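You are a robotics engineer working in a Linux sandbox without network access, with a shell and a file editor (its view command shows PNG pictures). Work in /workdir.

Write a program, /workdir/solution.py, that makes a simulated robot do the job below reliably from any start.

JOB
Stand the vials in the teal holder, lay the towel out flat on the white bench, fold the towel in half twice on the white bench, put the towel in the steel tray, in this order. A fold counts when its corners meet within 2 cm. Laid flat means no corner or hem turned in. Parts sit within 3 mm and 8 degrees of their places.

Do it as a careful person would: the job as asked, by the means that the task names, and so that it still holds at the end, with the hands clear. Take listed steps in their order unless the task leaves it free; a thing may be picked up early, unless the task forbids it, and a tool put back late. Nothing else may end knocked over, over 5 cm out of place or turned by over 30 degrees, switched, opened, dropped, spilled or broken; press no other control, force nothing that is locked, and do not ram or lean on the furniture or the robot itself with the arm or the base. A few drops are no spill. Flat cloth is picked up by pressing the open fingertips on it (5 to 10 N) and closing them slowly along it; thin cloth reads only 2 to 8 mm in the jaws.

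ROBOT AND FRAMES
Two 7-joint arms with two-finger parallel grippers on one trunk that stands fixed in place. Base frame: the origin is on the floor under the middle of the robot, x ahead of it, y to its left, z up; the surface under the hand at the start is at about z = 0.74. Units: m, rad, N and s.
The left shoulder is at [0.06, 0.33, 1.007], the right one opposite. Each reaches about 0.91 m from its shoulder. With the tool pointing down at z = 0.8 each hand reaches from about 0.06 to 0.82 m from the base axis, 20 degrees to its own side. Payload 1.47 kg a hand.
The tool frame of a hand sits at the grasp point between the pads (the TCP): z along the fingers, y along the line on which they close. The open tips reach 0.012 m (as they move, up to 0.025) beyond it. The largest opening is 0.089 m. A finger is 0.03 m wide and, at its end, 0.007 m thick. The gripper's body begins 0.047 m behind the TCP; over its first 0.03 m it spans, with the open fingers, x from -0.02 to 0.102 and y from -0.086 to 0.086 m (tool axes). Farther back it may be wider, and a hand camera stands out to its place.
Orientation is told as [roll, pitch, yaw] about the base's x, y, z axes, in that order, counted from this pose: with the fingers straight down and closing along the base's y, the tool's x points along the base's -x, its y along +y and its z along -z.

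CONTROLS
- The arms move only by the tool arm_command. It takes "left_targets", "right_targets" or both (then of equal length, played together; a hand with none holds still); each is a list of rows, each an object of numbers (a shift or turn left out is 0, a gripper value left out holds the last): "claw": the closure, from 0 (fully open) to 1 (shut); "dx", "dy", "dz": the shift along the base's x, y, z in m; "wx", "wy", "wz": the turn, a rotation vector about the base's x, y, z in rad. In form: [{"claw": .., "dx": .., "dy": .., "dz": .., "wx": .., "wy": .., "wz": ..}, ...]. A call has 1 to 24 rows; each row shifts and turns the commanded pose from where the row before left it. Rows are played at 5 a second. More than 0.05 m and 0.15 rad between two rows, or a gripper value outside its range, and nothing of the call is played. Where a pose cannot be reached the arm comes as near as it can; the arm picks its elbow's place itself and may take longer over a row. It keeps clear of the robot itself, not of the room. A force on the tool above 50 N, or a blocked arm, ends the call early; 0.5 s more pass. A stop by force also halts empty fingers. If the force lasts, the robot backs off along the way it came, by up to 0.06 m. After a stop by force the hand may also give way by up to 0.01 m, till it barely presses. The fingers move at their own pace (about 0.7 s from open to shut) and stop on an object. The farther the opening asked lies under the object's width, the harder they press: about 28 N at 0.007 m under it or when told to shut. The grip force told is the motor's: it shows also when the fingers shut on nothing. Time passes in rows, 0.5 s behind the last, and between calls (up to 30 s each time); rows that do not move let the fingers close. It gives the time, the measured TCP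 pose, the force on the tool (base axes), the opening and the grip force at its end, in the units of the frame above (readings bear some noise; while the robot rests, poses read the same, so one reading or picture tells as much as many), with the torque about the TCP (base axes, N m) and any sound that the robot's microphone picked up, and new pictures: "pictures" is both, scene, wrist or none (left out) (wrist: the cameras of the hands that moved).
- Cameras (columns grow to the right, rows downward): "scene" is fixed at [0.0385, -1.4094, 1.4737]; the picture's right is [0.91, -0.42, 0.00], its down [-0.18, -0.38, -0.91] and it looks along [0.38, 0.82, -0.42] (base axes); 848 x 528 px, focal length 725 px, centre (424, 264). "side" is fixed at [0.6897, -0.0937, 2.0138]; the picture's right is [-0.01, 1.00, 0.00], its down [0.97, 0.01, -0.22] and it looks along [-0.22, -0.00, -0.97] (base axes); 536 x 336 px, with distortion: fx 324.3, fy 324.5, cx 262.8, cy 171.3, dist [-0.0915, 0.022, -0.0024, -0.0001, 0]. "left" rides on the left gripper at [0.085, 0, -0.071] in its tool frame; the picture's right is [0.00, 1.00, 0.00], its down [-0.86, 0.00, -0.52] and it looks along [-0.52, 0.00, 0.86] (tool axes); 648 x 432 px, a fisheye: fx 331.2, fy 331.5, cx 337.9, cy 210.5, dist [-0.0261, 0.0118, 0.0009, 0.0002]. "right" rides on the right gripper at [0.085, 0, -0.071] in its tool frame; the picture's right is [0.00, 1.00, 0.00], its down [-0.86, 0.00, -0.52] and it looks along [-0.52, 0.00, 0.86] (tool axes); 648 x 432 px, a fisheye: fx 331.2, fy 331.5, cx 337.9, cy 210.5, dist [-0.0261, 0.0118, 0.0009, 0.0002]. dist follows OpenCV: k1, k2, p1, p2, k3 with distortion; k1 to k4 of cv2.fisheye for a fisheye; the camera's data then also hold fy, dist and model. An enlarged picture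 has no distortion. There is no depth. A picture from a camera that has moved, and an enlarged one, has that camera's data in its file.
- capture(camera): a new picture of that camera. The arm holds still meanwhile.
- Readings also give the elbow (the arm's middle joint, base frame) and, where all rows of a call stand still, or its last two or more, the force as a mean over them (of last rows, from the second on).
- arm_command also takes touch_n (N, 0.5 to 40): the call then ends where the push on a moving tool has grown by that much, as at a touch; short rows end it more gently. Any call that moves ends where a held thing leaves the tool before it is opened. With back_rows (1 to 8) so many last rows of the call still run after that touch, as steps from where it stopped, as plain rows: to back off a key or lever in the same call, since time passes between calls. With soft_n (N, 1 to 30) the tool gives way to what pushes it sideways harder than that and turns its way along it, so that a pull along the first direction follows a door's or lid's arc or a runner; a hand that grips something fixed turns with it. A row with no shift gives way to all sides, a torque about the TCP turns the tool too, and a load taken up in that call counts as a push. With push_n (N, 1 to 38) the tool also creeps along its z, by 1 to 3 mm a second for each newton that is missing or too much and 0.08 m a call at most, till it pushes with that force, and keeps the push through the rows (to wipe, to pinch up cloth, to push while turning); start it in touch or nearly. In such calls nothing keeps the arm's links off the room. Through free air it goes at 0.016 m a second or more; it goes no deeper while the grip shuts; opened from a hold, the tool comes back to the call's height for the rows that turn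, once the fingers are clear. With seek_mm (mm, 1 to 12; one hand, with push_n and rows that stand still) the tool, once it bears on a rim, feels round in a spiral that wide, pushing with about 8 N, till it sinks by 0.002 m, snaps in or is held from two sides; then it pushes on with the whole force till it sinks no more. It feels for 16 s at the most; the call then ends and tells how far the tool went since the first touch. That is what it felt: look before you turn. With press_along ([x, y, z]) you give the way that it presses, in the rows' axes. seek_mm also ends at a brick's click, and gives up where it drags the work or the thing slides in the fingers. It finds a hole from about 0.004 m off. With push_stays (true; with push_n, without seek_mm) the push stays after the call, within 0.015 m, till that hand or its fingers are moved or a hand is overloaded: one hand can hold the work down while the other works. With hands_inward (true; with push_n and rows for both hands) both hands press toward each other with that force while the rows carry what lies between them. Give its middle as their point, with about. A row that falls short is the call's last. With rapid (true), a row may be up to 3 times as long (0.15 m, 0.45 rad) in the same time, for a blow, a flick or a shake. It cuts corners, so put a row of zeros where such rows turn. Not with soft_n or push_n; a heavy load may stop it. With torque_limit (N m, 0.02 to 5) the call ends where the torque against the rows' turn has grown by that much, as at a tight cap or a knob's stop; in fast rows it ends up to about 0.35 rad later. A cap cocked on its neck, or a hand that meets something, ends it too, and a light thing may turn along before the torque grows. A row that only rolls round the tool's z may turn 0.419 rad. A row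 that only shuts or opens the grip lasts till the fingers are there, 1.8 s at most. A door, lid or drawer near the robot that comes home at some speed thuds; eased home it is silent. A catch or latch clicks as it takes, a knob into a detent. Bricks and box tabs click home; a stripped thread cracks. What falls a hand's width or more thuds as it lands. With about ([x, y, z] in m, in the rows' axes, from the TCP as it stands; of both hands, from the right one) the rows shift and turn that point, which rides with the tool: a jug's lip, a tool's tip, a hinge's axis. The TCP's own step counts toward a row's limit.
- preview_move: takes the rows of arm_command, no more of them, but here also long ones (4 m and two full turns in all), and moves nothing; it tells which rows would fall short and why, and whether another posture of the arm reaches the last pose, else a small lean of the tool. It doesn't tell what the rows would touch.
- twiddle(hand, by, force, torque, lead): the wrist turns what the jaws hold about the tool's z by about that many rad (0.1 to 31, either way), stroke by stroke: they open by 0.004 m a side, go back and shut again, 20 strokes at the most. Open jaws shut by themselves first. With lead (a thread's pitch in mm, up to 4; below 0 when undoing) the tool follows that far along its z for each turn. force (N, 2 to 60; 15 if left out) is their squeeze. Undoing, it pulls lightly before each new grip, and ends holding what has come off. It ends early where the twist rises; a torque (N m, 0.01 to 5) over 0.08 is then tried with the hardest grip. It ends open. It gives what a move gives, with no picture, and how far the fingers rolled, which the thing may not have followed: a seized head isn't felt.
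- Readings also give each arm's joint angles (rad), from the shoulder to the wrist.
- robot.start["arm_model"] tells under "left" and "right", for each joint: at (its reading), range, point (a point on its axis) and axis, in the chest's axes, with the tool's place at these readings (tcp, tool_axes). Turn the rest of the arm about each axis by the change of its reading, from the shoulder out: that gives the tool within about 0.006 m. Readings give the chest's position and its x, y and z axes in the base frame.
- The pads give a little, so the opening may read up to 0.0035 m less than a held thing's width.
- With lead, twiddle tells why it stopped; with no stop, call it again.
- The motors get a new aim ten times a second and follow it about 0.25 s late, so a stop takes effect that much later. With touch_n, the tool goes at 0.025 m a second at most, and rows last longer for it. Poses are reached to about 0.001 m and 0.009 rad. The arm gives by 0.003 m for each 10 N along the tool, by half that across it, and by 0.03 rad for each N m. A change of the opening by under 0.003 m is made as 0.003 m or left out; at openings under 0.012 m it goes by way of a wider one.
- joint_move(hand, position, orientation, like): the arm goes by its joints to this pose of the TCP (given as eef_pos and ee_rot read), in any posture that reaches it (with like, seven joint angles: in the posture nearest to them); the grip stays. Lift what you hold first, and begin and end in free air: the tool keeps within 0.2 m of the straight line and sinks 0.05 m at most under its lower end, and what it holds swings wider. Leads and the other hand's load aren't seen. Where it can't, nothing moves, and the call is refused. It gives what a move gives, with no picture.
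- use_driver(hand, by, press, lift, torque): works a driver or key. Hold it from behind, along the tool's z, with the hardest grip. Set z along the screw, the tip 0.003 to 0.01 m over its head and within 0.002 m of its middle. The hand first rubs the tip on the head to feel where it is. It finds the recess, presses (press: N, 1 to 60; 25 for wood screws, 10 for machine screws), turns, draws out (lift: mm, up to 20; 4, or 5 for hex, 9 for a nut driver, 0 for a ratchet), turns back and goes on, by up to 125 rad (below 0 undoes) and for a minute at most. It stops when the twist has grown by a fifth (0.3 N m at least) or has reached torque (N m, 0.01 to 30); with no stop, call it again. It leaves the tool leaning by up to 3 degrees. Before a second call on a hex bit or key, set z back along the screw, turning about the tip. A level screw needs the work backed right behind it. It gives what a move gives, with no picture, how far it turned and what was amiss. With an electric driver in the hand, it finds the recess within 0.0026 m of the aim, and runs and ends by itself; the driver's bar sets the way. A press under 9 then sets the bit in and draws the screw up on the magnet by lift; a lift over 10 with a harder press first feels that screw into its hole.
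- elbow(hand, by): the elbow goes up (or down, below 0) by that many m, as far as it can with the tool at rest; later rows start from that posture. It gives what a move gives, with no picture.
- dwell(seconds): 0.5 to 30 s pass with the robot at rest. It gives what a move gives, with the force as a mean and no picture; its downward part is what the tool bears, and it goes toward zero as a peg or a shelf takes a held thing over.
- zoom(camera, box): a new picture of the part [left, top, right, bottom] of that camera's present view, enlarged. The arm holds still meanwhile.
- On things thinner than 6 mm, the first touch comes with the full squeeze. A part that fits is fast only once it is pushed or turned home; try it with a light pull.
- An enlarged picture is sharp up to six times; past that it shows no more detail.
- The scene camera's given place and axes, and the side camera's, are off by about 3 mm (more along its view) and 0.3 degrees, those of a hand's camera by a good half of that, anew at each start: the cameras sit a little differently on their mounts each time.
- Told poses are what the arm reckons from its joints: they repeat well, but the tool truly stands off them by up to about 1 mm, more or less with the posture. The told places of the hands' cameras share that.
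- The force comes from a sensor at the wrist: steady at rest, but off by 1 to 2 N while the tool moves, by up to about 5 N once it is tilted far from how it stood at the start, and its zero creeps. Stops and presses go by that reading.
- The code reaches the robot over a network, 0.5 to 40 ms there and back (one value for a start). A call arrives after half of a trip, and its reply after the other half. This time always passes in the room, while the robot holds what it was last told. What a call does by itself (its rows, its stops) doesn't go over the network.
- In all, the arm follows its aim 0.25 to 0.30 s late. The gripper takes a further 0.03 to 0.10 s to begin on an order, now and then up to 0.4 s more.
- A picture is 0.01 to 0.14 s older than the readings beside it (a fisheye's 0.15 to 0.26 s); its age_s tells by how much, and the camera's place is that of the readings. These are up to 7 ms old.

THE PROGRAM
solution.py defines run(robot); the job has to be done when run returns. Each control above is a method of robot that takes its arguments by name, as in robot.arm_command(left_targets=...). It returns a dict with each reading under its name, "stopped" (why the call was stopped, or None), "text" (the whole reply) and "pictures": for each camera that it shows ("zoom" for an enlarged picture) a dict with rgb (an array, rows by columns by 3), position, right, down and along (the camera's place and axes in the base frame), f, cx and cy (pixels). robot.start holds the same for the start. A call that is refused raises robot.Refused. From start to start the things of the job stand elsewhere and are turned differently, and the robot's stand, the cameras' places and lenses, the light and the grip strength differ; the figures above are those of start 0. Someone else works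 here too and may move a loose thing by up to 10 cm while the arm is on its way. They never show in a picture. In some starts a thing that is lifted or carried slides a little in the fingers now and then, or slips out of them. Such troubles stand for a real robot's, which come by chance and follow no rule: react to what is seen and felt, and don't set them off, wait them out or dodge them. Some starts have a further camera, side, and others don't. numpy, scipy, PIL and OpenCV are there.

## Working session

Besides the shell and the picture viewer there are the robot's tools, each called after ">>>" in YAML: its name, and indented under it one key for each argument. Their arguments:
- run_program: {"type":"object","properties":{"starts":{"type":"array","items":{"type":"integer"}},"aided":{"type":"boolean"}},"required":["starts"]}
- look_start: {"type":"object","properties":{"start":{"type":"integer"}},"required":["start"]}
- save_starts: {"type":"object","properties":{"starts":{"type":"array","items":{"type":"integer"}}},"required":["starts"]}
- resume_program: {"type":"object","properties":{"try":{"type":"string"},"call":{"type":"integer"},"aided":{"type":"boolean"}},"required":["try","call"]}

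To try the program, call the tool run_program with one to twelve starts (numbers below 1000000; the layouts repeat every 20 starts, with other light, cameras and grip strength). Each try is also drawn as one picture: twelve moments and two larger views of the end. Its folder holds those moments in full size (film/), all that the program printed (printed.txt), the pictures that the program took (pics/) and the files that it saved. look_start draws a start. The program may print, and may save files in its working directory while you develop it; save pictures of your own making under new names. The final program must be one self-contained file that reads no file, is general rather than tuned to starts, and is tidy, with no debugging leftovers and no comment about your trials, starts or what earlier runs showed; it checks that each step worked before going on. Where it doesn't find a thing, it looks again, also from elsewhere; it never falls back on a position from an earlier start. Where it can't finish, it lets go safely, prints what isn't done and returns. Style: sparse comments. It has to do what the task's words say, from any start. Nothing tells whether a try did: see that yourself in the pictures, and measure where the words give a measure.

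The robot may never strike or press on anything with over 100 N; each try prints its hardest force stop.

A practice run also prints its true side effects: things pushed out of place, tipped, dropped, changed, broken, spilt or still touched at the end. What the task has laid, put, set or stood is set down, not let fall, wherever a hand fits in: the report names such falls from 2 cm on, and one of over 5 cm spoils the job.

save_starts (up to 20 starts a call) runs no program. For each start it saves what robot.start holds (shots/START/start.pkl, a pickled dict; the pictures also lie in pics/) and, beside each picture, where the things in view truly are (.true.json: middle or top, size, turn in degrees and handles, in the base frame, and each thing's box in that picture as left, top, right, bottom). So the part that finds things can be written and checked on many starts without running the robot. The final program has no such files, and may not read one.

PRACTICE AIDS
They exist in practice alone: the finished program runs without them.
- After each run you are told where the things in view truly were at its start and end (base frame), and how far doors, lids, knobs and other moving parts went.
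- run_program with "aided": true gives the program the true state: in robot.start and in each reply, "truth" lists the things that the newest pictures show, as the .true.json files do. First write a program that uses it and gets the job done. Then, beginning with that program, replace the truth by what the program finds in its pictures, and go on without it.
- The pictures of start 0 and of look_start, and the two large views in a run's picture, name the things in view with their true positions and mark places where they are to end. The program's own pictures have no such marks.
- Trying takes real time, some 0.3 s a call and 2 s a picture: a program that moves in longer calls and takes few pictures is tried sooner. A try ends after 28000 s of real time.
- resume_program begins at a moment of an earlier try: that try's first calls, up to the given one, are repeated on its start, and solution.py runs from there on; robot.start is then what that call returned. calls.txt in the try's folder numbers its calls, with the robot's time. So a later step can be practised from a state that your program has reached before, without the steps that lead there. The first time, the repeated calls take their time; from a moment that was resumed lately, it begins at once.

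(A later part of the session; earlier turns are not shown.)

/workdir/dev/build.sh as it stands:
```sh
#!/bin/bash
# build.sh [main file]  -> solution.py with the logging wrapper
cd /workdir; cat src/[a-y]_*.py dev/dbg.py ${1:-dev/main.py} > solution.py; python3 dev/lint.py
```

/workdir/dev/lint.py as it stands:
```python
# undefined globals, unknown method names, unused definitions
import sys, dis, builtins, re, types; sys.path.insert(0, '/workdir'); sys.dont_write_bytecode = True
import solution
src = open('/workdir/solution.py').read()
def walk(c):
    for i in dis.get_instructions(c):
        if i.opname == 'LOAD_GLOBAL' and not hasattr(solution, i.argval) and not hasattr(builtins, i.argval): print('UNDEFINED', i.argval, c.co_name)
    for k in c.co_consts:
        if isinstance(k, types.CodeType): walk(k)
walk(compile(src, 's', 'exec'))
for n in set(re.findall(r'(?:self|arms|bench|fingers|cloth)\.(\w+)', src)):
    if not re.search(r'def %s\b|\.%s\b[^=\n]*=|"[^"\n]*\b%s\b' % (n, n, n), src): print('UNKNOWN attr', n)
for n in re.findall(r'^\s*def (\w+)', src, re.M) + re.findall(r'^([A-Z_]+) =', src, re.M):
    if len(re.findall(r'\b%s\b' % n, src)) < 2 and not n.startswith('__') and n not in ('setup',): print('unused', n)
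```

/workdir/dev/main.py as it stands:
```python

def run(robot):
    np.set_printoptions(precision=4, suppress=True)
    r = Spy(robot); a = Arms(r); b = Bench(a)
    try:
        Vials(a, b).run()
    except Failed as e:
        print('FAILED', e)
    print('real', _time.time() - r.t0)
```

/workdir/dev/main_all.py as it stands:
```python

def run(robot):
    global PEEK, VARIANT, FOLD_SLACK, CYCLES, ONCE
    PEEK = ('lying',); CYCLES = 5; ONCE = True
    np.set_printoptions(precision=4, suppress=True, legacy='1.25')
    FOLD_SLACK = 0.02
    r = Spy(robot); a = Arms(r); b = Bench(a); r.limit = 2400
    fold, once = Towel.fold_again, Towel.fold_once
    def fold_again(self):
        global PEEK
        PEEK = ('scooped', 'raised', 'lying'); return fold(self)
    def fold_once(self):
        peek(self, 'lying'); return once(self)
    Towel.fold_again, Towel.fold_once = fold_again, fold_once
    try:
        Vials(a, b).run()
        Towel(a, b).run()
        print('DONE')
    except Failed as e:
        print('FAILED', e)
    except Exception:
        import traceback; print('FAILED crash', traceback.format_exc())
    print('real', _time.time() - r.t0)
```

```bash
cd /workdir && sed -n 1,330p src/f_towel.py
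```

```text
# width: the jaws' opening; bite: from the edge that they close across to the inner finger; tilt: lowers the outer
# finger to the bench; inset: from the outline to the middle of the fingers; retry: what the next try adds to that
Pinch = namedtuple("Pinch", "width bite tilt inset retry press")
TIP = Pinch(0.04, 0.0, 0.0, 0.016, 0.005, 6.5)
TUFT = Pinch(0.04, 0.0, 0.0, 0.044, -0.01, 6.5)
HEM = Pinch(0.036, 0.032, 0.02, 0.016, 0.005, 8.0)
RIDGE = Pinch(0.04, 0.0, 0.0, 0.013, 0.005, 8.0)
CREASE = Pinch(0.038, 0.026, 0.11, 0.016, 0.005, 7.0)
FIRM_HOLD = 0.0014
SCOOP_TILT = 0.8
CREASE_TILT = 0.7
OVER_THE_RIM = ((0.06, 0.185), (0.06, 0.128), (0.0, 0.125), (-0.04, 0.117), (-0.075, 0.095), (-0.11, 0.06),
                (-0.145, 0.015), (-0.166, -0.016), (-0.173, -0.024))
Grip = namedtuple("Grip", "point out outer pinch")
Grip.__doc__ = "The jaws close along out, near a point of the outline that faces outer."


def between_fingers(grip):
    pinch = grip.pinch
    return grip.point - pinch.inset * grip.outer + (pinch.width / 2 - pinch.bite if pinch.bite else 0) * grip.out


def next_try(grip):
    return grip._replace(point=grip.point - grip.pinch.retry * (grip.outer + bool(grip.pinch.bite) * grip.out))


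def line_grips(ends, out, pinch):
    """Grips for the two ends of a line, given by hand."""
    axis = unit(ends["left"] - ends["right"])
    out = across(axis) * np.sign(across(axis) @ out)
    return {hand: Grip(ends[hand], out, SIDE[hand] * axis, pinch) for hand in HANDS}


def corner_grip(corner, pinch):
    return Grip(corner.p, across(corner.out), corner.out, pinch)


def by_hand(pair, key=lambda p: p[1]):
    return dict(zip(HANDS, sorted(pair, key=key, reverse=True)))


class Scoop(namedtuple("Scoop", "corner way splay camera depth opening")):
    """The left hand's approach to an edge that runs to the right from a corner; the cloth lies along the way."""

    def pose(self, inset, forward, height=0.002, width=None):
        point = at(self.corner - inset * across(self.way) + forward * self.way, BENCH_Z + height)
        pointing = turned(self.way, -self.splay)
        yaw = yaw_for("left", self.corner, self.camera * across(pointing))
        return lower_tip_at(point, yaw, SCOOP_TILT * pointing, self.opening if width is None else width)


class Hold:
    """Poses for two hands that hold the towel between them and turn it till they stand on an axis."""

    def __init__(self, arms, axis):
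        left, right = (arms.tips(hand)[:2] for hand in HANDS)
        self.middle, self.apart, self.heading = (left + right) / 2, norm(left - right), heading(left - right)
        self.turn = wrap(heading(axis) - self.heading)
        self.yaws = {hand: arms.aim[hand].yaw for hand in HANDS}

    def poses(self, xy, z, share=1.0, lean=UPRIGHT):
        poses = {}
        for hand in HANDS:
            point = at(xy + SIDE[hand] * self.apart / 2 * along(self.heading + share * self.turn), z)
            yaw = within_wrist(hand, point, self.yaws[hand] + share * self.turn)
            poses[hand] = tips_at(point, yaw, lean_to_reach(hand, point, lean))
        return poses

    def trailing(self, tail, way):
        """Lays half a towel's length down along a way from tail on; every layer is dragged all the while."""
        top = HANGING + 0.012
        knots = ((-0.035, top), (-0.028, HANGING), (0.015, HANGING - 0.012), (0.07, HANGING - 0.042),
                 (0.13, 0.06), (HANGING - 0.012, 0.016), (HANGING, 0.009))
        return [self.poses(tail + shift * way, BENCH_Z + height, lean=0.45 * (height / top - 1) * way) for shift, height in knots]


class Fingers:
    """Pinches cloth up and lets it go."""

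    def __init__(self, arms):
        self.arms = arms

    def holding(self):
        return [hand for hand in HANDS if 0.0009 < self.arms.width(hand) < 0.0125]

    def choose_yaws(self, grips, axis):
        """Yaws that keep the cameras out of the other hand's way and the wrists in range, also once on the axis."""
        points = np.array([grip.point for grip in grips.values()])
        turn = wrap(heading(axis) - heading(points[0] - points[1])) if len(points) == 2 else 0.0

        def cost(yaws):
            total, bodies = 0.0, []
            for (hand, grip), yaw in zip(grips.items(), yaws):
                later = points.mean(0) + turned(grip.point - points.mean(0), turn)
                total += abs(yaw - self.arms.aim[hand].yaw) + 20 * (abs(wrist_turn(hand, grip.point, yaw) - np.pi) > 2.8)
                total += 10 * (abs(wrist_turn(hand, later, yaw + turn) - np.pi) > 2.6)
                bodies.append(between_fingers(grip) - np.linspace(0, 0.06, 4)[:, None] * along(yaw))
            if len(bodies) == 2:
                total += 1000 * max(0.0, 0.115 - np.linalg.norm(bodies[0][:, None] - bodies[1], axis=2).min())
            return total

        options = [[yaw_for(hand, grip.point, s * grip.outer) for s in (1, -1)] for hand, grip in grips.items()]
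        return dict(zip(grips, min(itertools.product(*options), key=cost)))

    @staticmethod
    def over(hand, grip, yaw, height):
        point = between_fingers(grip)
        outward = grip.outer * np.sign(grip.outer @ along(azimuth(hand, point)))
        for angle in np.arange(0.0, 0.4, 0.02):
            lean = angle * outward - grip.pinch.tilt * grip.out
            if stretch(hand, tips_at(at(point, BENCH_Z), yaw, lean)) < STRETCH_LIMIT:
                break
        return tips_over(point, height, yaw, lean, grip.pinch.width)

    def refined(self, hand, grip):
        view = self.arms.look(hand)
        if grip.pinch in (TIP, TUFT):
            point = find_tip(view, grip.point, grip.outer)
        elif grip.pinch == HEM:
            point = find_corner(view, grip.point, grip.out, grip.outer, 0.012)
        elif grip.pinch == CREASE:
            point = find_corner(view, grip.point, grip.out, grip.outer)
        else:
            point = find_middle(view, grip.point, grip.outer)
        print('take', hand, grip.point, point, round(self.arms.aim[hand].yaw, 2), self.arms.aim[hand].lean)
        return None if point is None else grip._replace(point=point)

    def close(self, grips):
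        """Presses the open fingertips on the cloth and closes them slowly along it."""
        arms = self.arms
        for _ in range(4):
            excess = {hand: arms.force(hand)[2] - grip.pinch.press for hand, grip in grips.items()}
            if max(map(abs, excess.values())) < 1.5:
                break
            arms.go({hand: arms.shifted(hand, excess[hand] * 0.0005 * UP) for hand in grips})
        for share in (0.62, 0.32, 0.0, 0.0):
            if arms.go({hand: arms.shifted(hand, width=share * grip.pinch.width) for hand, grip in grips.items()}) and not share:
                break

    def floor(self, hand):
        """Where the hand would be with its fingertips on the bench."""
        return at(self.arms.aim[hand].p, BENCH_Z + (self.arms.position(hand) - self.arms.tips(hand))[2])

    def lift(self, hands, height):
        self.arms.sync(hands)
        self.arms.go({hand: self.arms.aim[hand]._replace(p=self.floor(hand) + height * UP) for hand in hands}, step=0.01)

    def take(self, grips, axis=LEFTWARD):
        """Pinches the towel after a close look and lifts it a little; a hand with a poor hold tries again."""
        arms, hands = self.arms, list(grips)
        yaws = self.choose_yaws(grips, axis)

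        def descend(*heights):
            return arms.go({hand: [self.over(hand, grip, yaws[hand], h) for h in heights] for hand, grip in grips.items()})

        arms.roll(yaws)
        if not descend(0.14, 0.085, 0.085):
            return False
        grips = {hand: self.refined(hand, grip) for hand, grip in grips.items()}
        arms.sync(hands)
        if not all(grips.values()) or not descend(0.05, 0.02, 0.009, 0.004, -0.0007):
            return False
        for last in (False, False, True):
            self.close(grips)
            self.lift(hands, 0.035)
            peek(self, 'lifted'); print('widths', [arms.width(h) for h in hands])
            grips = {hand: next_try(grip) for hand, grip in grips.items() if arms.width(hand) < FIRM_HOLD}
            if self.holding() == hands and (last or not grips):
                return True
            self.lift(hands, 0.008)
            if last or not grips or not descend(0.008, 0.008, 0.004, -0.0007):
                break
        self.let_go(hands, 0.03)
        return False

    def draw_taut(self, hold, xy, z, apart):
        hold.apart = max(hold.apart, apart)
        self.arms.go(hold.poses(xy, z), step=0.003, touch_n=2.5)
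        hold.apart = norm(self.arms.tips("left") - self.arms.tips("right")) - 0.001
        print('apart', hold.apart, self.arms.force('left'), self.arms.force('right'), self.arms.width('left'), self.arms.width('right'))
        peek(self, 'hang')
        return len(self.holding()) == 2

    def carry(self, steps, step):
        """Plays poses, given by hand; tells whether these hands still hold the towel at the last of them."""
        arms, hands = self.arms, list(steps[0])
        for _ in range(3):
            if arms.go({hand: [poses[hand] for poses in steps] for hand in hands}, step) or self.holding() != hands:
                break
            offsets = [norm(poses[hands[0]].p - arms.position(hands[0])) for poses in steps]
            steps = steps[min(np.argmin(offsets) + 1, len(steps) - 1):]
        return self.holding() == hands and all(norm(steps[-1][hand].p - arms.position(hand)) < 0.015 for hand in hands)

    def scoop(self, scoop, held, raised, beside, least):
        """While the right hand raises an edge, a left finger slides under it and on to the corner; there the jaws shut."""
        arms, under, depth, (low, high) = self.arms, scoop.pose, scoop.depth, raised
        entry, end = (scoop.corner - held) @ across(scoop.way) - beside, 0.018
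        for _ in range(3):
            if "right" not in self.holding():
                break
            arms.go({"right": [low, high]}, step=0.01)
            arms.go({"left": [under(entry - 0.044, -0.06, 0.05), under(entry, -0.05, 0.03)] + 2 * [under(entry, -0.01, 0.006)]})
            arms.sync(["left"])
            peek(self, 'entry')
            if (arms.go({"left": [under(entry, 0.01), under(entry, depth + 0.013), under(entry - 0.034, depth + 0.01)]}, step=0.006)
                    and arms.go({"left": under((entry + end) / 2 - 0.012, depth + 0.005), "right": low}, step=0.005)
                    and arms.go({"left": under(end, depth)}, step=0.005, touch_n=8.0)):
                peek(self, 'scooped')
                widths = *np.arange(scoop.opening - 0.008, 0.01, -0.01), 0.0, 0.0
                arms.go({"left": [under(end, depth, width=width) for width in widths]})
                print('widths', [arms.width(h) for h in HANDS])
                if len(self.holding()) == 2 and least < arms.width("left") < 0.008:
                    return True
            arms.go({"left": [arms.shifted("left", 0.006 * UP, 0.02), arms.shifted("left", at(-0.06 * scoop.way, 0.016))]}, step=0.01)
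        return False

    def take_strip(self, corner, way):
        """Both layers of the open corner for the left hand; the right hand's jaws are still round the crease."""
        arms, left = self.arms, across(way)
        arms.go({"right": arms.shifted("right", width=0.0)})
        held, yaw = arms.tips("right")[:2], arms.aim["right"].yaw
        raised = [tips_at(at(held + forward * way, BENCH_Z + height), yaw + swing, tilt * turned(left, swing))
                  for forward, height, tilt, swing in ((0.005, 0.03, CREASE_TILT, 0.0), (0.014, 0.056, 1.05, 0.25))]
        scoop = Scoop(corner, way, splay=0.0, camera=-1, depth=0.018, opening=0.08)
        ready = scoop.pose(0.018, -0.03, 0.12)
        arms.go({"left": arms.aim["left"]._replace(p=ready.p + at(0.1 * way + 0.05 * left, 0.1))})
        arms.roll({"left": ready.yaw})
        return arms.go({"left": ready}) and self.scoop(scoop, held, raised, 0.021, 0.88 * min(arms.width("right"), 0.0024))

    def take_pack(self, corner, way):
        """All layers of the crease's open end for the left hand; the right hand holds its closed end."""
        arms, left = self.arms, across(way)
        held, yaw = arms.tips("right")[:2], arms.aim["right"].yaw
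        raised = [tips_at(at(held + forward * way + 0.004 * left, BENCH_Z + height), yaw, 0.25 * way + tilt * left)
                  for forward, height, tilt in ((0.004, 0.025, 0.12), (0.01, 0.045, 0.2))]
        arms.go({"right": raised}, step=0.01)
        peek(self, 'raised')
        seen = find_corner(arms.look("left"), corner, -way, left)
        print('pack corner', corner, seen)
        if seen is None:
            return False
        scoop = Scoop(seen, way, splay=0.5, camera=1, depth=0.036, opening=0.07)
        ready = scoop.pose(-0.04, 0.08, 0.075)
        arms.swing("left", ready, (0.5, 2.4, -0.6))
        return arms.go({"left": [ready, scoop.pose(0.0, -0.04, 0.045)]}) and self.scoop(scoop, held, raised, 0.064, 0.0035)

    def hand_over(self):
        """Both hands stand the stiff crease up; the right one slides to its middle and takes it alone."""
        arms, held = self.arms, self.arms.tips("right")[:2]
        left = unit((arms.tips("left") - 0.017 * arms.axes("left")[:, 2])[:2] - held)
        way, apart = -across(left), (arms.tips("left")[:2] - held) @ left

        def on_crease(hand, shift, height, tilt, width=None):
            point = at(held + 0.025 * way + shift * left, BENCH_Z + height)
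            return tips_at(point, yaw_for(hand, point, SIDE[hand] * left), 0.1 * way + tilt * left)._replace(width=width)

        if not self.carry([{"left": on_crease("left", apart - 0.002, 0.05, -0.35), "right": on_crease("right", 0.0, 0.063, 0.1)}], 0.01):
            return False
        for height in (0.05, 0.04):
            arms.go({"right": arms.shifted("right", width=0.05)})
            arms.go({"right": [on_crease("right", apart - 0.07, height, 0.1, width) for width in (0.05, 0.05, 0.03, 0.015, 0.0, 0.0)]}, step=0.01)
            print('handed', [arms.width(h) for h in HANDS])
            if "right" in self.holding() and arms.width("right") > 0.003:
                self.let_go(["left"], 0.04)
                return True
        return False

    def turn_over(self, strip):
        """Carries the end that both hands hold over to the far one; the right hand rolls over with it."""
        arms, far, way = self.arms, strip.far, unit(strip.far - strip.near)
        start, yaws = {hand: arms.tips(hand) for hand in HANDS}, {hand: arms.aim[hand].yaw for hand in HANDS}
        left = across(way)
        apart = (start["left"] - start["right"])[:2] @ left

        def poses(share, slack):
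            corner = far - slack * way - (0.009 + strip.spare) * left
            ends = {"left": at(corner - 0.035 * way, BENCH_Z + 0.02), "right": at(corner - 0.013 * way - apart * left, BENCH_Z + 0.014)}
            points = {hand: start[hand] + np.sin(np.pi * share / 2) ** 2 * (ends[hand] - start[hand])
                      + 0.1 * np.sin(np.pi * share) * UP for hand in HANDS}
            off_forearm = np.interp(share, (0.0, 0.125, 0.25, 0.5), (0.0, 0.22, 0.22, 0.0)) * left
            leans = {"left": np.interp(share, (0.0, 0.7), (SCOOP_TILT, -0.45)) * way + off_forearm, "right": CREASE_TILT * left}
            rolls = {"left": 0.0, "right": -np.pi * min(1.0, 1.1 * share)}
            return {hand: tips_at(p, yaws[hand] + rolls[hand], lean_to_reach(hand, p, leans[hand])) for hand, p in points.items()}

        # the lower half slides a little, so its corner is sighted twice on the way
        for shares, out, aside in (((0.125, 0.25, 0.375, 0.5, 0.5), left, way), ((0.625, 0.75, 0.85, 0.85), way, left)):
            if not self.carry([poses(share, 0.014) for share in shares], 0.02):
                return
            far = far + (find_edge(arms.look("left"), far - 0.03 * aside, out, 0.015) or 0.0) * out
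            print('far', far); note(self)
        if self.carry([poses(0.93, 0.003), poses(1.0, 0.0)], 0.02):
            peek(self, 'turned')
            arms.go({hand: [arms.shifted(hand, width=width)] + [self.away(hand, at(k * off, z)) for k, z in ((0, 0), (1, 0.01), (1.5, 0.07))]
                     for hand, width, off in (("left", 0.04, 0.02 * way), ("right", 0.014, -0.02 * left))}, step=0.02)
            self.pat("left", far - 0.012 * (way + left), BENCH_Z)

    def away(self, hand, by):
        """The present pose with the fingertips shifted, leaning farther out if the arm needs it."""
        aim = self.arms.aim[hand]
        point = aim.p + tip_reach(0.0) * tool_axes(aim.yaw, aim.lean)[:, 2] + by
        return tips_at(point, aim.yaw, lean_to_reach(hand, point, aim.lean))._replace(width=None)

    def pat(self, hand, xy, z):
        """Presses curled corners flat."""
        def over(height):
            return tips_over(xy, z - BENCH_Z + height, yaw, lean_to_reach(hand, at(xy, z)), 0.0)

        yaw = self.arms.aim[hand].yaw
        if self.arms.go({hand: [over(0.08), over(0.05), over(0.05)]}):
            peek(self, 'pat')
            self.arms.sync([hand])
            self.arms.go({hand: [over(height) for height in (0.02, 0.008, 0.0, 0.0, 0.0, 0.06)]}, step=0.015)

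    def let_go(self, hands, width):
        arms = self.arms
        peek(self, 'release')
        arms.go({hand: [arms.shifted(hand, width=width)] + [self.away(hand, z * UP) for z in (0.0, 0.008, 0.02, 0.11)]
                 for hand in hands})


class Towel:
    """Spreads the towel, folds it twice and lays it in the tray; begins anew if a step spoils it."""

    def __init__(self, arms, bench):
        self.arms, self.bench, self.fingers = arms, bench, Fingers(arms)
        self.clutter = None
        self.cloth = find_towel(bench.views)
        self.shunned = []
```

```bash
cd /workdir && sed -n 330,620p src/f_towel.py; cat dev/dbg.py
```

```text
        self.shunned = []
        self.held_hem = -AHEAD
        self.strip = None
        self.steps_done = 0

    def run(self):
        self.look()
        for attempt in range(4):
            if attempt:
                self.steps_done = 0
                self.shake_out()
            for step in (self.spread, self.fold_once, self.fold_again, self.stow):
                print('==', step.__name__)
                if not step():
                    break
                self.steps_done += 1
            else:
                return
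            if ONCE: break
        raise Failed("the towel did not come to lie as it should")

    @staticmethod
    def viewpoint(hand, xy):
        offset = xy - shoulder(hand)[:2]
        p = at(shoulder(hand)[:2] + min(norm(offset), 0.56) * unit(offset), LOOK_Z)
        return Pose(p, yaw_for(hand, p, SIDE[hand] * LEFTWARD), UPRIGHT, 0.016)

    def look(self, near=None, z=CLOTH_Z):
        if near is None:
            near = self.cloth.box.centre if self.cloth else np.array([0.5, 0.0])
        for shift in (0.0, 0.0, 0.25, -0.25):
            middle = np.array([max(near[0], 0.36), np.clip(near[1] + shift, -0.3, 0.3)])
            self.arms.park({hand: self.viewpoint(hand, middle + 0.15 * SIDE[hand] * LEFTWARD) for hand in HANDS})
            views = [self.arms.look(hand) for hand in HANDS]
            self.bench.note_holder(views)
            self.clutter = find_clutter(self.bench.views + views)
            self.cloth = c = find_towel(views, z)
            if c: print('cloth share %.3f whole %d ragged %.3f' % (c.share, c.whole, c.ragged), 'sides', c.sides.round(3), 'missing', c.missing.round(3), 'quad', c.quad.round(3).tolist())
            note(self)
            if self.cloth and self.cloth.whole:
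                return
            if self.cloth:
                near = self.cloth.box.centre
        if not self.cloth:
            raise Failed("the towel is nowhere to be seen")

    def clearance(self):
        """For each point of the plan, half the side of the largest free square round it."""
        blocked = self.clutter.copy()
        for box in filter(None, (self.bench.tray, self.bench.holder, self.bench.rack)):
            blocked |= box.gap(PLAN) < 0
        return cv2.distanceTransform(np.uint8(~blocked), cv2.DIST_C, 3) * CELL

    def free_spot(self):
        score = 4 * np.minimum(self.clearance() - TOWEL / 2, 0.04) - np.linalg.norm(PLAN - [0.5, 0.0], axis=2)
        return PLAN.reshape(-1, 2)[score.argmax()]

    def gap(self, xy):
        """How far a point is from the rims of the tray, the holder and the rack."""
        return min(abs(box.gap(xy)) for box in filter(None, (self.bench.tray, self.bench.holder, self.bench.rack)))

    def free_corners(self):
        """The outline's corners that fingers can get down to."""
        return [c for c in self.cloth.corners() if self.gap(c.p - 0.02 * c.out) > 0.03]

    def spread(self):
        vain = 0
        for _ in range(CYCLES):
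            share, corners = self.cloth.share, self.choose_corners()
            if corners and vain < 2:
                self.hang_and_lay(corners)
                vain = vain + 1 if self.cloth.share < min(share + 0.1, 0.8) else 0
            else:
                self.shake_out()
                vain = 0
            if self.lies_flat(0.935, 0.012) or share > 0.9 and self.lies_flat(0.925, 0.018):
                return True
        return False

    def lies_flat(self, share, missing):
        return self.cloth.misfit(TOWEL, TOWEL) < 0.025 and self.cloth.missing.max() < missing and self.cloth.share > share

    def is_hem(self, a, b):
        v = Box(a.p, unit(b.p - a.p), None).local(self.cloth.outline)[:, 1]
        return 0.7 < norm(a.p - b.p) / TOWEL < 1.05 and min(v.max(), -v.min()) < 0.025

    def choose_corners(self):
        """Two points of the outline that are likely to be corners of the towel, best the ends of one hem."""
        def merit(pair):
            a, b = pair.values()
            blunt = sum(max(0.0, c.angle - 1.7) for c in (a, b))
            shunned = sum(nearest(self.shunned, c.p, 0.05) is not None for c in (a, b))
            far = sum(max(0.0, norm(c.p - shoulder(hand)[:2]) - 0.71) for hand, c in pair.items())
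            slant, abreast = unit(a.p - b.p)
            return (self.is_hem(a, b) * (1.6 + 0.6 * slant) + 6 * min(norm(a.p - b.p), 0.34) + abreast
                    - 2 * blunt - 0.3 * shunned - 15 * far)

        print('corners', [(c.p.round(3).tolist(), round(c.angle, 2)) for c in self.cloth.corners()])
        pairs = [by_hand(pair, lambda c: c.p[1]) for pair in itertools.combinations(self.free_corners(), 2)
                 if norm(pair[0].p - pair[1].p) > 0.2]
        return max(pairs, key=merit, default=None)

    def hang_and_lay(self, corners):
        """Hangs the towel between the hands, draws it taut and trails it out on the bench."""
        arms, fingers, spot = self.arms, self.fingers, self.free_spot()
        ends, hem = {hand: c.p for hand, c in corners.items()}, self.is_hem(*corners.values())
        print('spot', spot, 'pair', ends, hem); print('NOTE', 'hem' if hem else 'diag')
        inward = self.cloth.outline.mean(0) - ends["left"]
        if hem:
            grips = {hand: grip if 1.2 < corners[hand].angle < 2.05 else corner_grip(corners[hand], TIP)
                     for hand, grip in line_grips(ends, -inward, HEM).items()}
        else:
            # a pinch at the very tip curls it, which only suits the corner that is taken again
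            grips = {"left": corner_grip(corners["left"], TIP), "right": corner_grip(corners["right"], TUFT)}
        self.shunned = list(ends.values())
        if not fingers.take(grips):
            return self.look()
        hold = Hold(arms, LEFTWARD)
        way = AHEAD * np.sign(inward @ across(ends["left"] - ends["right"])) if hem else AHEAD
        top, start = BENCH_Z + TOWEL + 0.005, spot - (TOWEL / 2 + 0.03) * way
        up = [hold.poses(hold.middle, BENCH_Z + 0.06, 0.0), hold.poses((hold.middle + spot) / 2, BENCH_Z + 0.24, 0.5),
              hold.poses(spot - 0.05 * AHEAD, top)]
        if fingers.carry(up, 0.035) and fingers.draw_taut(hold, spot - 0.05 * AHEAD, top, TOWEL - 0.022 if hem else 0.39):
            end = spot + (TOWEL / 2 - 0.02) * way if hold.apart < TOWEL else self.room_for(spot + 0.13 * way, hold.apart)
            knots = ((0.0, top - BENCH_Z), (0.4, 0.2), (0.8, 0.05), (0.93, 0.018), (1.0, 0.006))
            if fingers.carry([hold.poses(start + t * (end - start), BENCH_Z + height) for t, height in knots], 0.03):
                self.shunned = [arms.tips(hand)[:2] for hand in HANDS]
                self.held_hem = (self.held_hem + way) / 2 if self.cloth.share > 0.85 else way
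                fingers.let_go(HANDS, 0.045)
        self.put_down()
        self.look(spot)

    def room_for(self, middle, apart):
        """Shifts a place for both hands sideways till each has room."""
        room = self.clearance()
        shifts = np.linspace(-0.1, 0.1, 21)[:, None] * LEFTWARD
        gaps = np.minimum(*(on_plan(room, middle + shifts + s * apart / 2 * LEFTWARD) for s in (1, -1)))
        return middle + shifts[np.argmax(np.minimum(gaps, 0.08) - 0.1 * abs(shifts[:, 1]))]

    def shake_out(self):
        """Lifts the towel by a tuft of its top layer, so that it falls open and shows other corners."""
        def cost(choice):
            hand, corner = choice
            return abs(corner.angle - np.pi / 2) + 3 * abs(norm(corner.p - shoulder(hand)[:2]) - 0.58)

        print('NOTE shake')
        choices = [(min(HANDS, key=lambda hand: norm(c.p - shoulder(hand)[:2])), c) for c in self.free_corners()]
        if not choices:
            raise Failed("the towel offers no hold")
        hand, corner = min(choices, key=cost)
        self.bench.stand_aside(OTHER[hand])
        self.fingers.take({hand: corner_grip(corner, TUFT)})
        self.put_down()
        self.look()

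    def put_down(self):
        """If a hand still holds the towel, trails it across the free spot and lets go."""
        arms, spot = self.arms, self.free_spot()
        if not self.fingers.holding():
            return
        hand = self.fingers.holding()[-1]
        arms.go({OTHER[hand]: arms.shifted(OTHER[hand], width=0.04)})
        self.bench.stand_aside(OTHER[hand])
        way, first = unit([1.0, SIDE[hand]]), arms.tips(hand)
        points = [at(first + 0.3 * (at(spot, 0) - first), BENCH_Z + 0.4)]
        points += [at(spot + shift * way, BENCH_Z + height) for shift, height in ((-0.05, 0.52), (-0.2, 0.48), (0.16, 0.06), (0.21, 0.012))]
        for point in points:
            arms.go({hand: tips_at(point, within_wrist(hand, point, arms.aim[hand].yaw), lean_to_reach(hand, point))}, 0.035)
        self.cloth, self.shunned = None, [arms.tips(hand)[:2]]
        self.fingers.let_go([hand], 0.045)

    def pinch_up(self, size, grips, axis=LEFTWARD):
        """Takes the towel by these grips while it is a rectangle of about that size."""
        for _ in range(4):
            if self.cloth.misfit(*size) > 0.035:
                break
            if self.fingers.take(grips(), axis):
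                return True
            self.look()
        return False

    def strip_place(self):
        """Where the towel, folded once, leaves room for the hands, and a heading that the left wrist can point along."""
        room = np.minimum(*(on_plan(self.clearance(), PLAN + s * TOWEL / 4 * AHEAD) for s in (1, -1))) - TOWEL / 4
        elbow_room = self.bench.tray.gap(PLAN - [TOWEL / 2 - 0.03, TOWEL / 4])
        score = 4 * np.minimum(room, 0.02) + 2 * np.minimum(elbow_room, 0.11) - np.linalg.norm(PLAN - [0.49, 0.01], axis=2)
        middle = PLAN.reshape(-1, 2)[score.argmax()]
        return middle, along(np.clip(azimuth("left", middle + [-TOWEL / 2, TOWEL / 4]) + 0.65, 0.0, 0.5))

    def fold_once(self):
        """Lifts the towel by its middle line, so that the halves hang together, and trails it out lengthwise.
        The hem that was held keeps a curl and would tuck under if it led; turned this way, it trails."""
        def middle(a, b):
            a, b = self.cloth.tip(a, unit(a - b)), self.cloth.tip(b, unit(b - a))
            return (a + b) / 2 + max(0.0, TOWEL - 0.004 - norm(a - b)) / 2 * self.held_hem

        def grips():
            return line_grips({hand: middle(*self.cloth.edge(SIDE[hand] * LEFTWARD)) for hand in HANDS}, AHEAD, RIDGE)

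        arms, fingers = self.arms, self.fingers
        spot, way = self.strip_place()
        print('strip place', spot, way)
        if not self.pinch_up((TOWEL, TOWEL), grips, way):
            return False
        hold, top, left = Hold(arms, way), BENCH_Z + HANGING + 0.03, across(way)
        up = [hold.poses(hold.middle + t * (spot - hold.middle), top, t) for t in np.linspace(0, 1, 7)]
        if (fingers.carry(up, 0.02) and fingers.draw_taut(hold, spot, top, TOWEL - 2 * RIDGE.inset)
                and fingers.carry(hold.trailing(spot + TOWEL / 4 * left, -left), 0.015)):
            arms.go({"right": arms.shifted("right", width=0.014)})
            fingers.let_go(["left"], 0.018)
            arms.park({"left": self.viewpoint("left", spot + 0.1 * LEFTWARD)})
            self.strip = find_strip(arms.look("left"), spot, way)
            note(self)
            if self.strip:
                return True
            fingers.let_go(["right"], 0.018)
        self.put_down()
        self.look(spot)
        return False

    def fold_again(self):
        strip = self.strip
        way = unit(strip.far - strip.near)
        if self.fingers.take_strip(strip.near, way):
            self.fingers.turn_over(strip)
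        self.put_down()
        self.look(strip.far - TOWEL / 4 * (way + across(way)))
        peek(self, 'lying')
        return self.cloth.misfit(TOWEL / 2, TOWEL / 2) < FOLD_SLACK

    def pick_up_pack(self):
        """Ends with the middle of the last crease in the right hand."""
        def grips():
            return line_grips(by_hand(self.cloth.edge(-AHEAD)), -AHEAD, CREASE)

        arms, fingers = self.arms, self.fingers
        for _ in range(3):
            if not self.pinch_up((TOWEL / 2, TOWEL / 2), lambda: {"right": grips()["right"]}):
                break
            corner, way = grips()["left"].point, -grips()["left"].out
            if fingers.take_pack(corner, way) and fingers.hand_over():
                return True
            if fingers.holding():
                back = {hand: at(((corner - arms.tips(hand)[:2]) @ way + 0.01) * way, 0.012) for hand in fingers.holding()}
                arms.go({hand: arms.aim[hand]._replace(p=fingers.floor(hand) + by) for hand, by in back.items()}, step=0.01)
            fingers.let_go(HANDS, 0.03)
            self.look()
        return False

    def stow(self):
        """Draws the towel into the tray over the far rim, which brushes its flaring layers together."""
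        def held(xy, z, tilt=0.0):
            lean = lean_to_reach("right", at(xy, z), tilt * way + 0.1 * across(way))
            return tips_at(at(xy, z), yaw_for("right", xy, -across(way)), lean)

        arms, bench, fingers = self.arms, self.bench, self.fingers
        if not self.pick_up_pack():
            return False
        start, way = arms.tips("right")[:2], -across(along(arms.aim["right"].yaw))
        arms.park({"left": self.viewpoint("left", start + [-0.1, 0.2])})
        path = [held(start + 0.04 * way, BENCH_Z + 0.11), held(start + 0.07 * way, TRAY_RIM_Z + OVER_THE_RIM[0][1])]
        for _ in range(3):
            tray = bench.tray
            way = along(wrap(heading(tray.axis), np.pi / 2))
            rim = tray.centre + TRAY_HALF * way - 0.008 * across(way)
            ready, *draw = (held(rim + shift * way, TRAY_RIM_Z + height, np.clip(-3 * shift, 0.0, 0.3)) for shift, height in OVER_THE_RIM)
            if not fingers.carry([{"right": pose} for pose in path + [ready]], 0.025):
                break
            arms.go({"left": self.viewpoint("left", tray.centre + [-0.1, 0.35])})
            print('tray seen', bench.note_holder([arms.look("left")]), tray.centre, bench.tray.centre)
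            peek(self, 'hang')
            path = []
            if norm(bench.tray.centre - tray.centre) < 0.012:
                if fingers.carry([{"right": pose} for pose in draw], 0.012):
                    fingers.let_go(["right"], 0.03)
                break
        self.put_down()
        self.look(bench.tray.centre, TRAY_FLOOR_Z + 0.004)
        peek(self, 'lying')
        return self.cloth.misfit(TOWEL / 2, TOWEL / 2) < FOLD_SLACK and bench.tray.gap(self.cloth.quad).max() < 0


import time as _time, json as _json
_L = []
def _log():
    if not _L: _L.append(open('log.txt', 'w', buffering=1))
    return _L[0]
say = print
def print(*a): say('  #', *a, file=_log())
class Spy:
    def __init__(s, robot):
        s._r = robot; s.start = robot.start; s.Refused = robot.Refused; s.n = 0; s.truth = robot.start.get('truth'); s.t0 = _time.time()
        if 'left_eef_pos' not in s.start:
            s.start = dict(s.start, **{k: v for k, v in robot.dwell(seconds=0.5).items() if k != 'pictures'}); s.n = 1
        s.log = _log(); s.pic = 0; s.limit = 1e9
    def towel(s):
        for t in s.truth or []:
            if t['name'] == 'towel': return t
    def corners(s): return np.array(s.towel()['own_corners'])
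    def __getattr__(s, name):
        f = getattr(s._r, name)
        def g(**kw):
            if _time.time() - s.t0 > s.limit: raise Failed('dev time limit')
            t = _time.time(); r = f(**kw); s.n += 1
            if r.get('truth'): s.truth = r['truth']
            line = '%d %s %.0fs' % (s.n, name, _time.time() - t)
            if 'clock' in r:
                line += ' t=%.1f' % r['clock']
                for h in HANDS:
                    if h + '_targets' in kw or name != 'arm_command':
                        line += ' %s n%d %s r%s F%s w%.4f g%.0f j7 %.2f' % (h[0].upper(), len(kw.get(h + '_targets', [])), r[h + '_eef_pos'], [round(v, 2) for v in r[h + '_ee_rot']], r[h + '_force'], r[h + '_grip_width'], r[h + '_grip_force'], r[h + '_joint angles'][6])
                line += ' ' + str({k: v for k, v in kw.items() if 'targets' not in k} or '')
                extra = [l for l in r['text'].split('\n') if not l.startswith(('left_', 'right_', 'chest', 'clock', 'left joints', 'right joints', 'stops so far'))]
                if extra: line += ' !! ' + ' | '.join(extra)[:300]
            else:
                line += ' ' + str({k: v for k, v in kw.items() if 'targets' not in k})
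                if name == 'preview_move': line += r['text'][:400]
            for c, p in (r.get('pictures') or {}).items():
                import pickle
                q = dict(p); q['png'] = cv2.imencode('.png', q.pop('rgb'))[1]
                pickle.dump(dict(pic=q, truth=r.get('truth')), open('p%03d_%s.pkl' % (s.n, c), 'wb'))
                tw = [t for t in r.get('truth') or [] if t['name'] == 'towel']
                if tw: line += ' %s open %s top %s' % (tw[0]['own_corners'], tw[0]['lies_open'], tw[0]['top_z'])
            s.log.write(line.replace(', ', ',') + '\n')
            return r
        return g

CYCLES = 4; ONCE = True; VARIANT = 9; FOLD_LEAN = 0.4; SWEEP = 0.0; PEEK = ()
def note(t):
    tw = t.arms.robot.towel()
    if tw:
        c = np.array(tw['own_corners']); d = [norm(c[i] - c[j]) for i in range(4) for j in range(i)]
        print('  TRUE n%d open %.2f top %.3f' % (t.arms.robot.n, tw['lies_open'], tw['top_z']), tw['own_corners'], 'd', (np.sort(d) * 1000).round().astype(int).tolist())
_scene = []
def peek(t, what):
    if what not in PEEK: return
    a = t.arms
    if what in ('hang', 'lying'):
        if not _scene: _scene.append(View(a.robot.start['pictures']['scene']) if 'scene' in (a.robot.start.get('pictures') or {}) else a.look('scene'))
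        v = _scene[0]; p = (a.tips('left') + a.tips('right')) / 2; p[2] = (p[2] + .74) / 2
        R = max(0.15, 0.6 * norm(a.tips('left') - a.tips('right')), p[2] - .7)
        if what == 'lying': p = at(t.cloth.box.centre, .75); R = t.cloth.box.half.max() * 1.25
        u = v.project(p); k = R * v.focal[0] / norm(p - v.origin)
        try: a.zoom('scene', [max(0, u[0] - 1.2 * k), max(0, u[1] - k), min(v.level.shape[1], u[0] + 1.2 * k), min(v.level.shape[0], u[1] + k)])
        except a.robot.Refused: pass
    if what == 'raised':
        u = _scene[0].project(a.tips('right') + [.03, .04, -0.02]); a.zoom('scene', [u[0] - 54, u[1] - 40, u[0] + 54, u[1] + 40])
    elif 'end' in PEEK:
        if not _scene: _scene.append(a.look('scene'))
        u = _scene[0].project(a.tips('right') - [0, 0, 0.005]); a.zoom('scene', [u[0] - 24, u[1] - 24, u[0] + 24, u[1] + 24])
        a.zoom('right', [338 - 60, 255 - 70, 338 + 60, 255 + 50])
    elif what in ('scooped', 'turned', 'entry', 'pat'): a.zoom('left', [338 - 200, 255 - 120, 338 + 200, 255 + 130])
    elif what not in ('hang', 'lying'):
        for h in HANDS: a.zoom(h, [338 - 150, 255 - 150, 338 + 150, 255 + 50])
    print('  peek', what, a.robot.n, [a.width(h) for h in HANDS]); note(t)

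def setup(robot, ox=0.0, oy=0.0):
    """For resumed tries: the known furniture by hand."""
    np.set_printoptions(precision=4, suppress=True, legacy='1.25')
    r = Spy(robot); a = Arms(r); b = Bench(a); o = np.array([ox, oy])
    b.holder = Box(o + [.284, -.415], along(np.pi / 2), HOLDER_HALF); b.tray = Box(o + [.427, -.415], along(0), np.full(2, TRAY_HALF)); b.rack = Box(o + [.261, .195], along(np.pi / 2), RACK_HALF)
    t = Towel.__new__(Towel); t.arms = a; t.bench = b; t.cloth = None; t.shunned = []; t.fingers = Fingers(a); t.steps_done = 0; t.held_hem = -AHEAD
    t.clutter = Box(o + [.543, -.105], along(0), np.array([.334, .489])).gap(PLAN) > 0
    return r, a, b, t
```

```bash
cd /workdir && dev/build.sh dev/main_all.py && timeout 500 python3 dev/mock.py | tail -5
```

```text
UNKNOWN attr LOOKOUTS
0 None done 108
11 None done 108
4 None done 108
19 10 done 135
1 60 done 191
```

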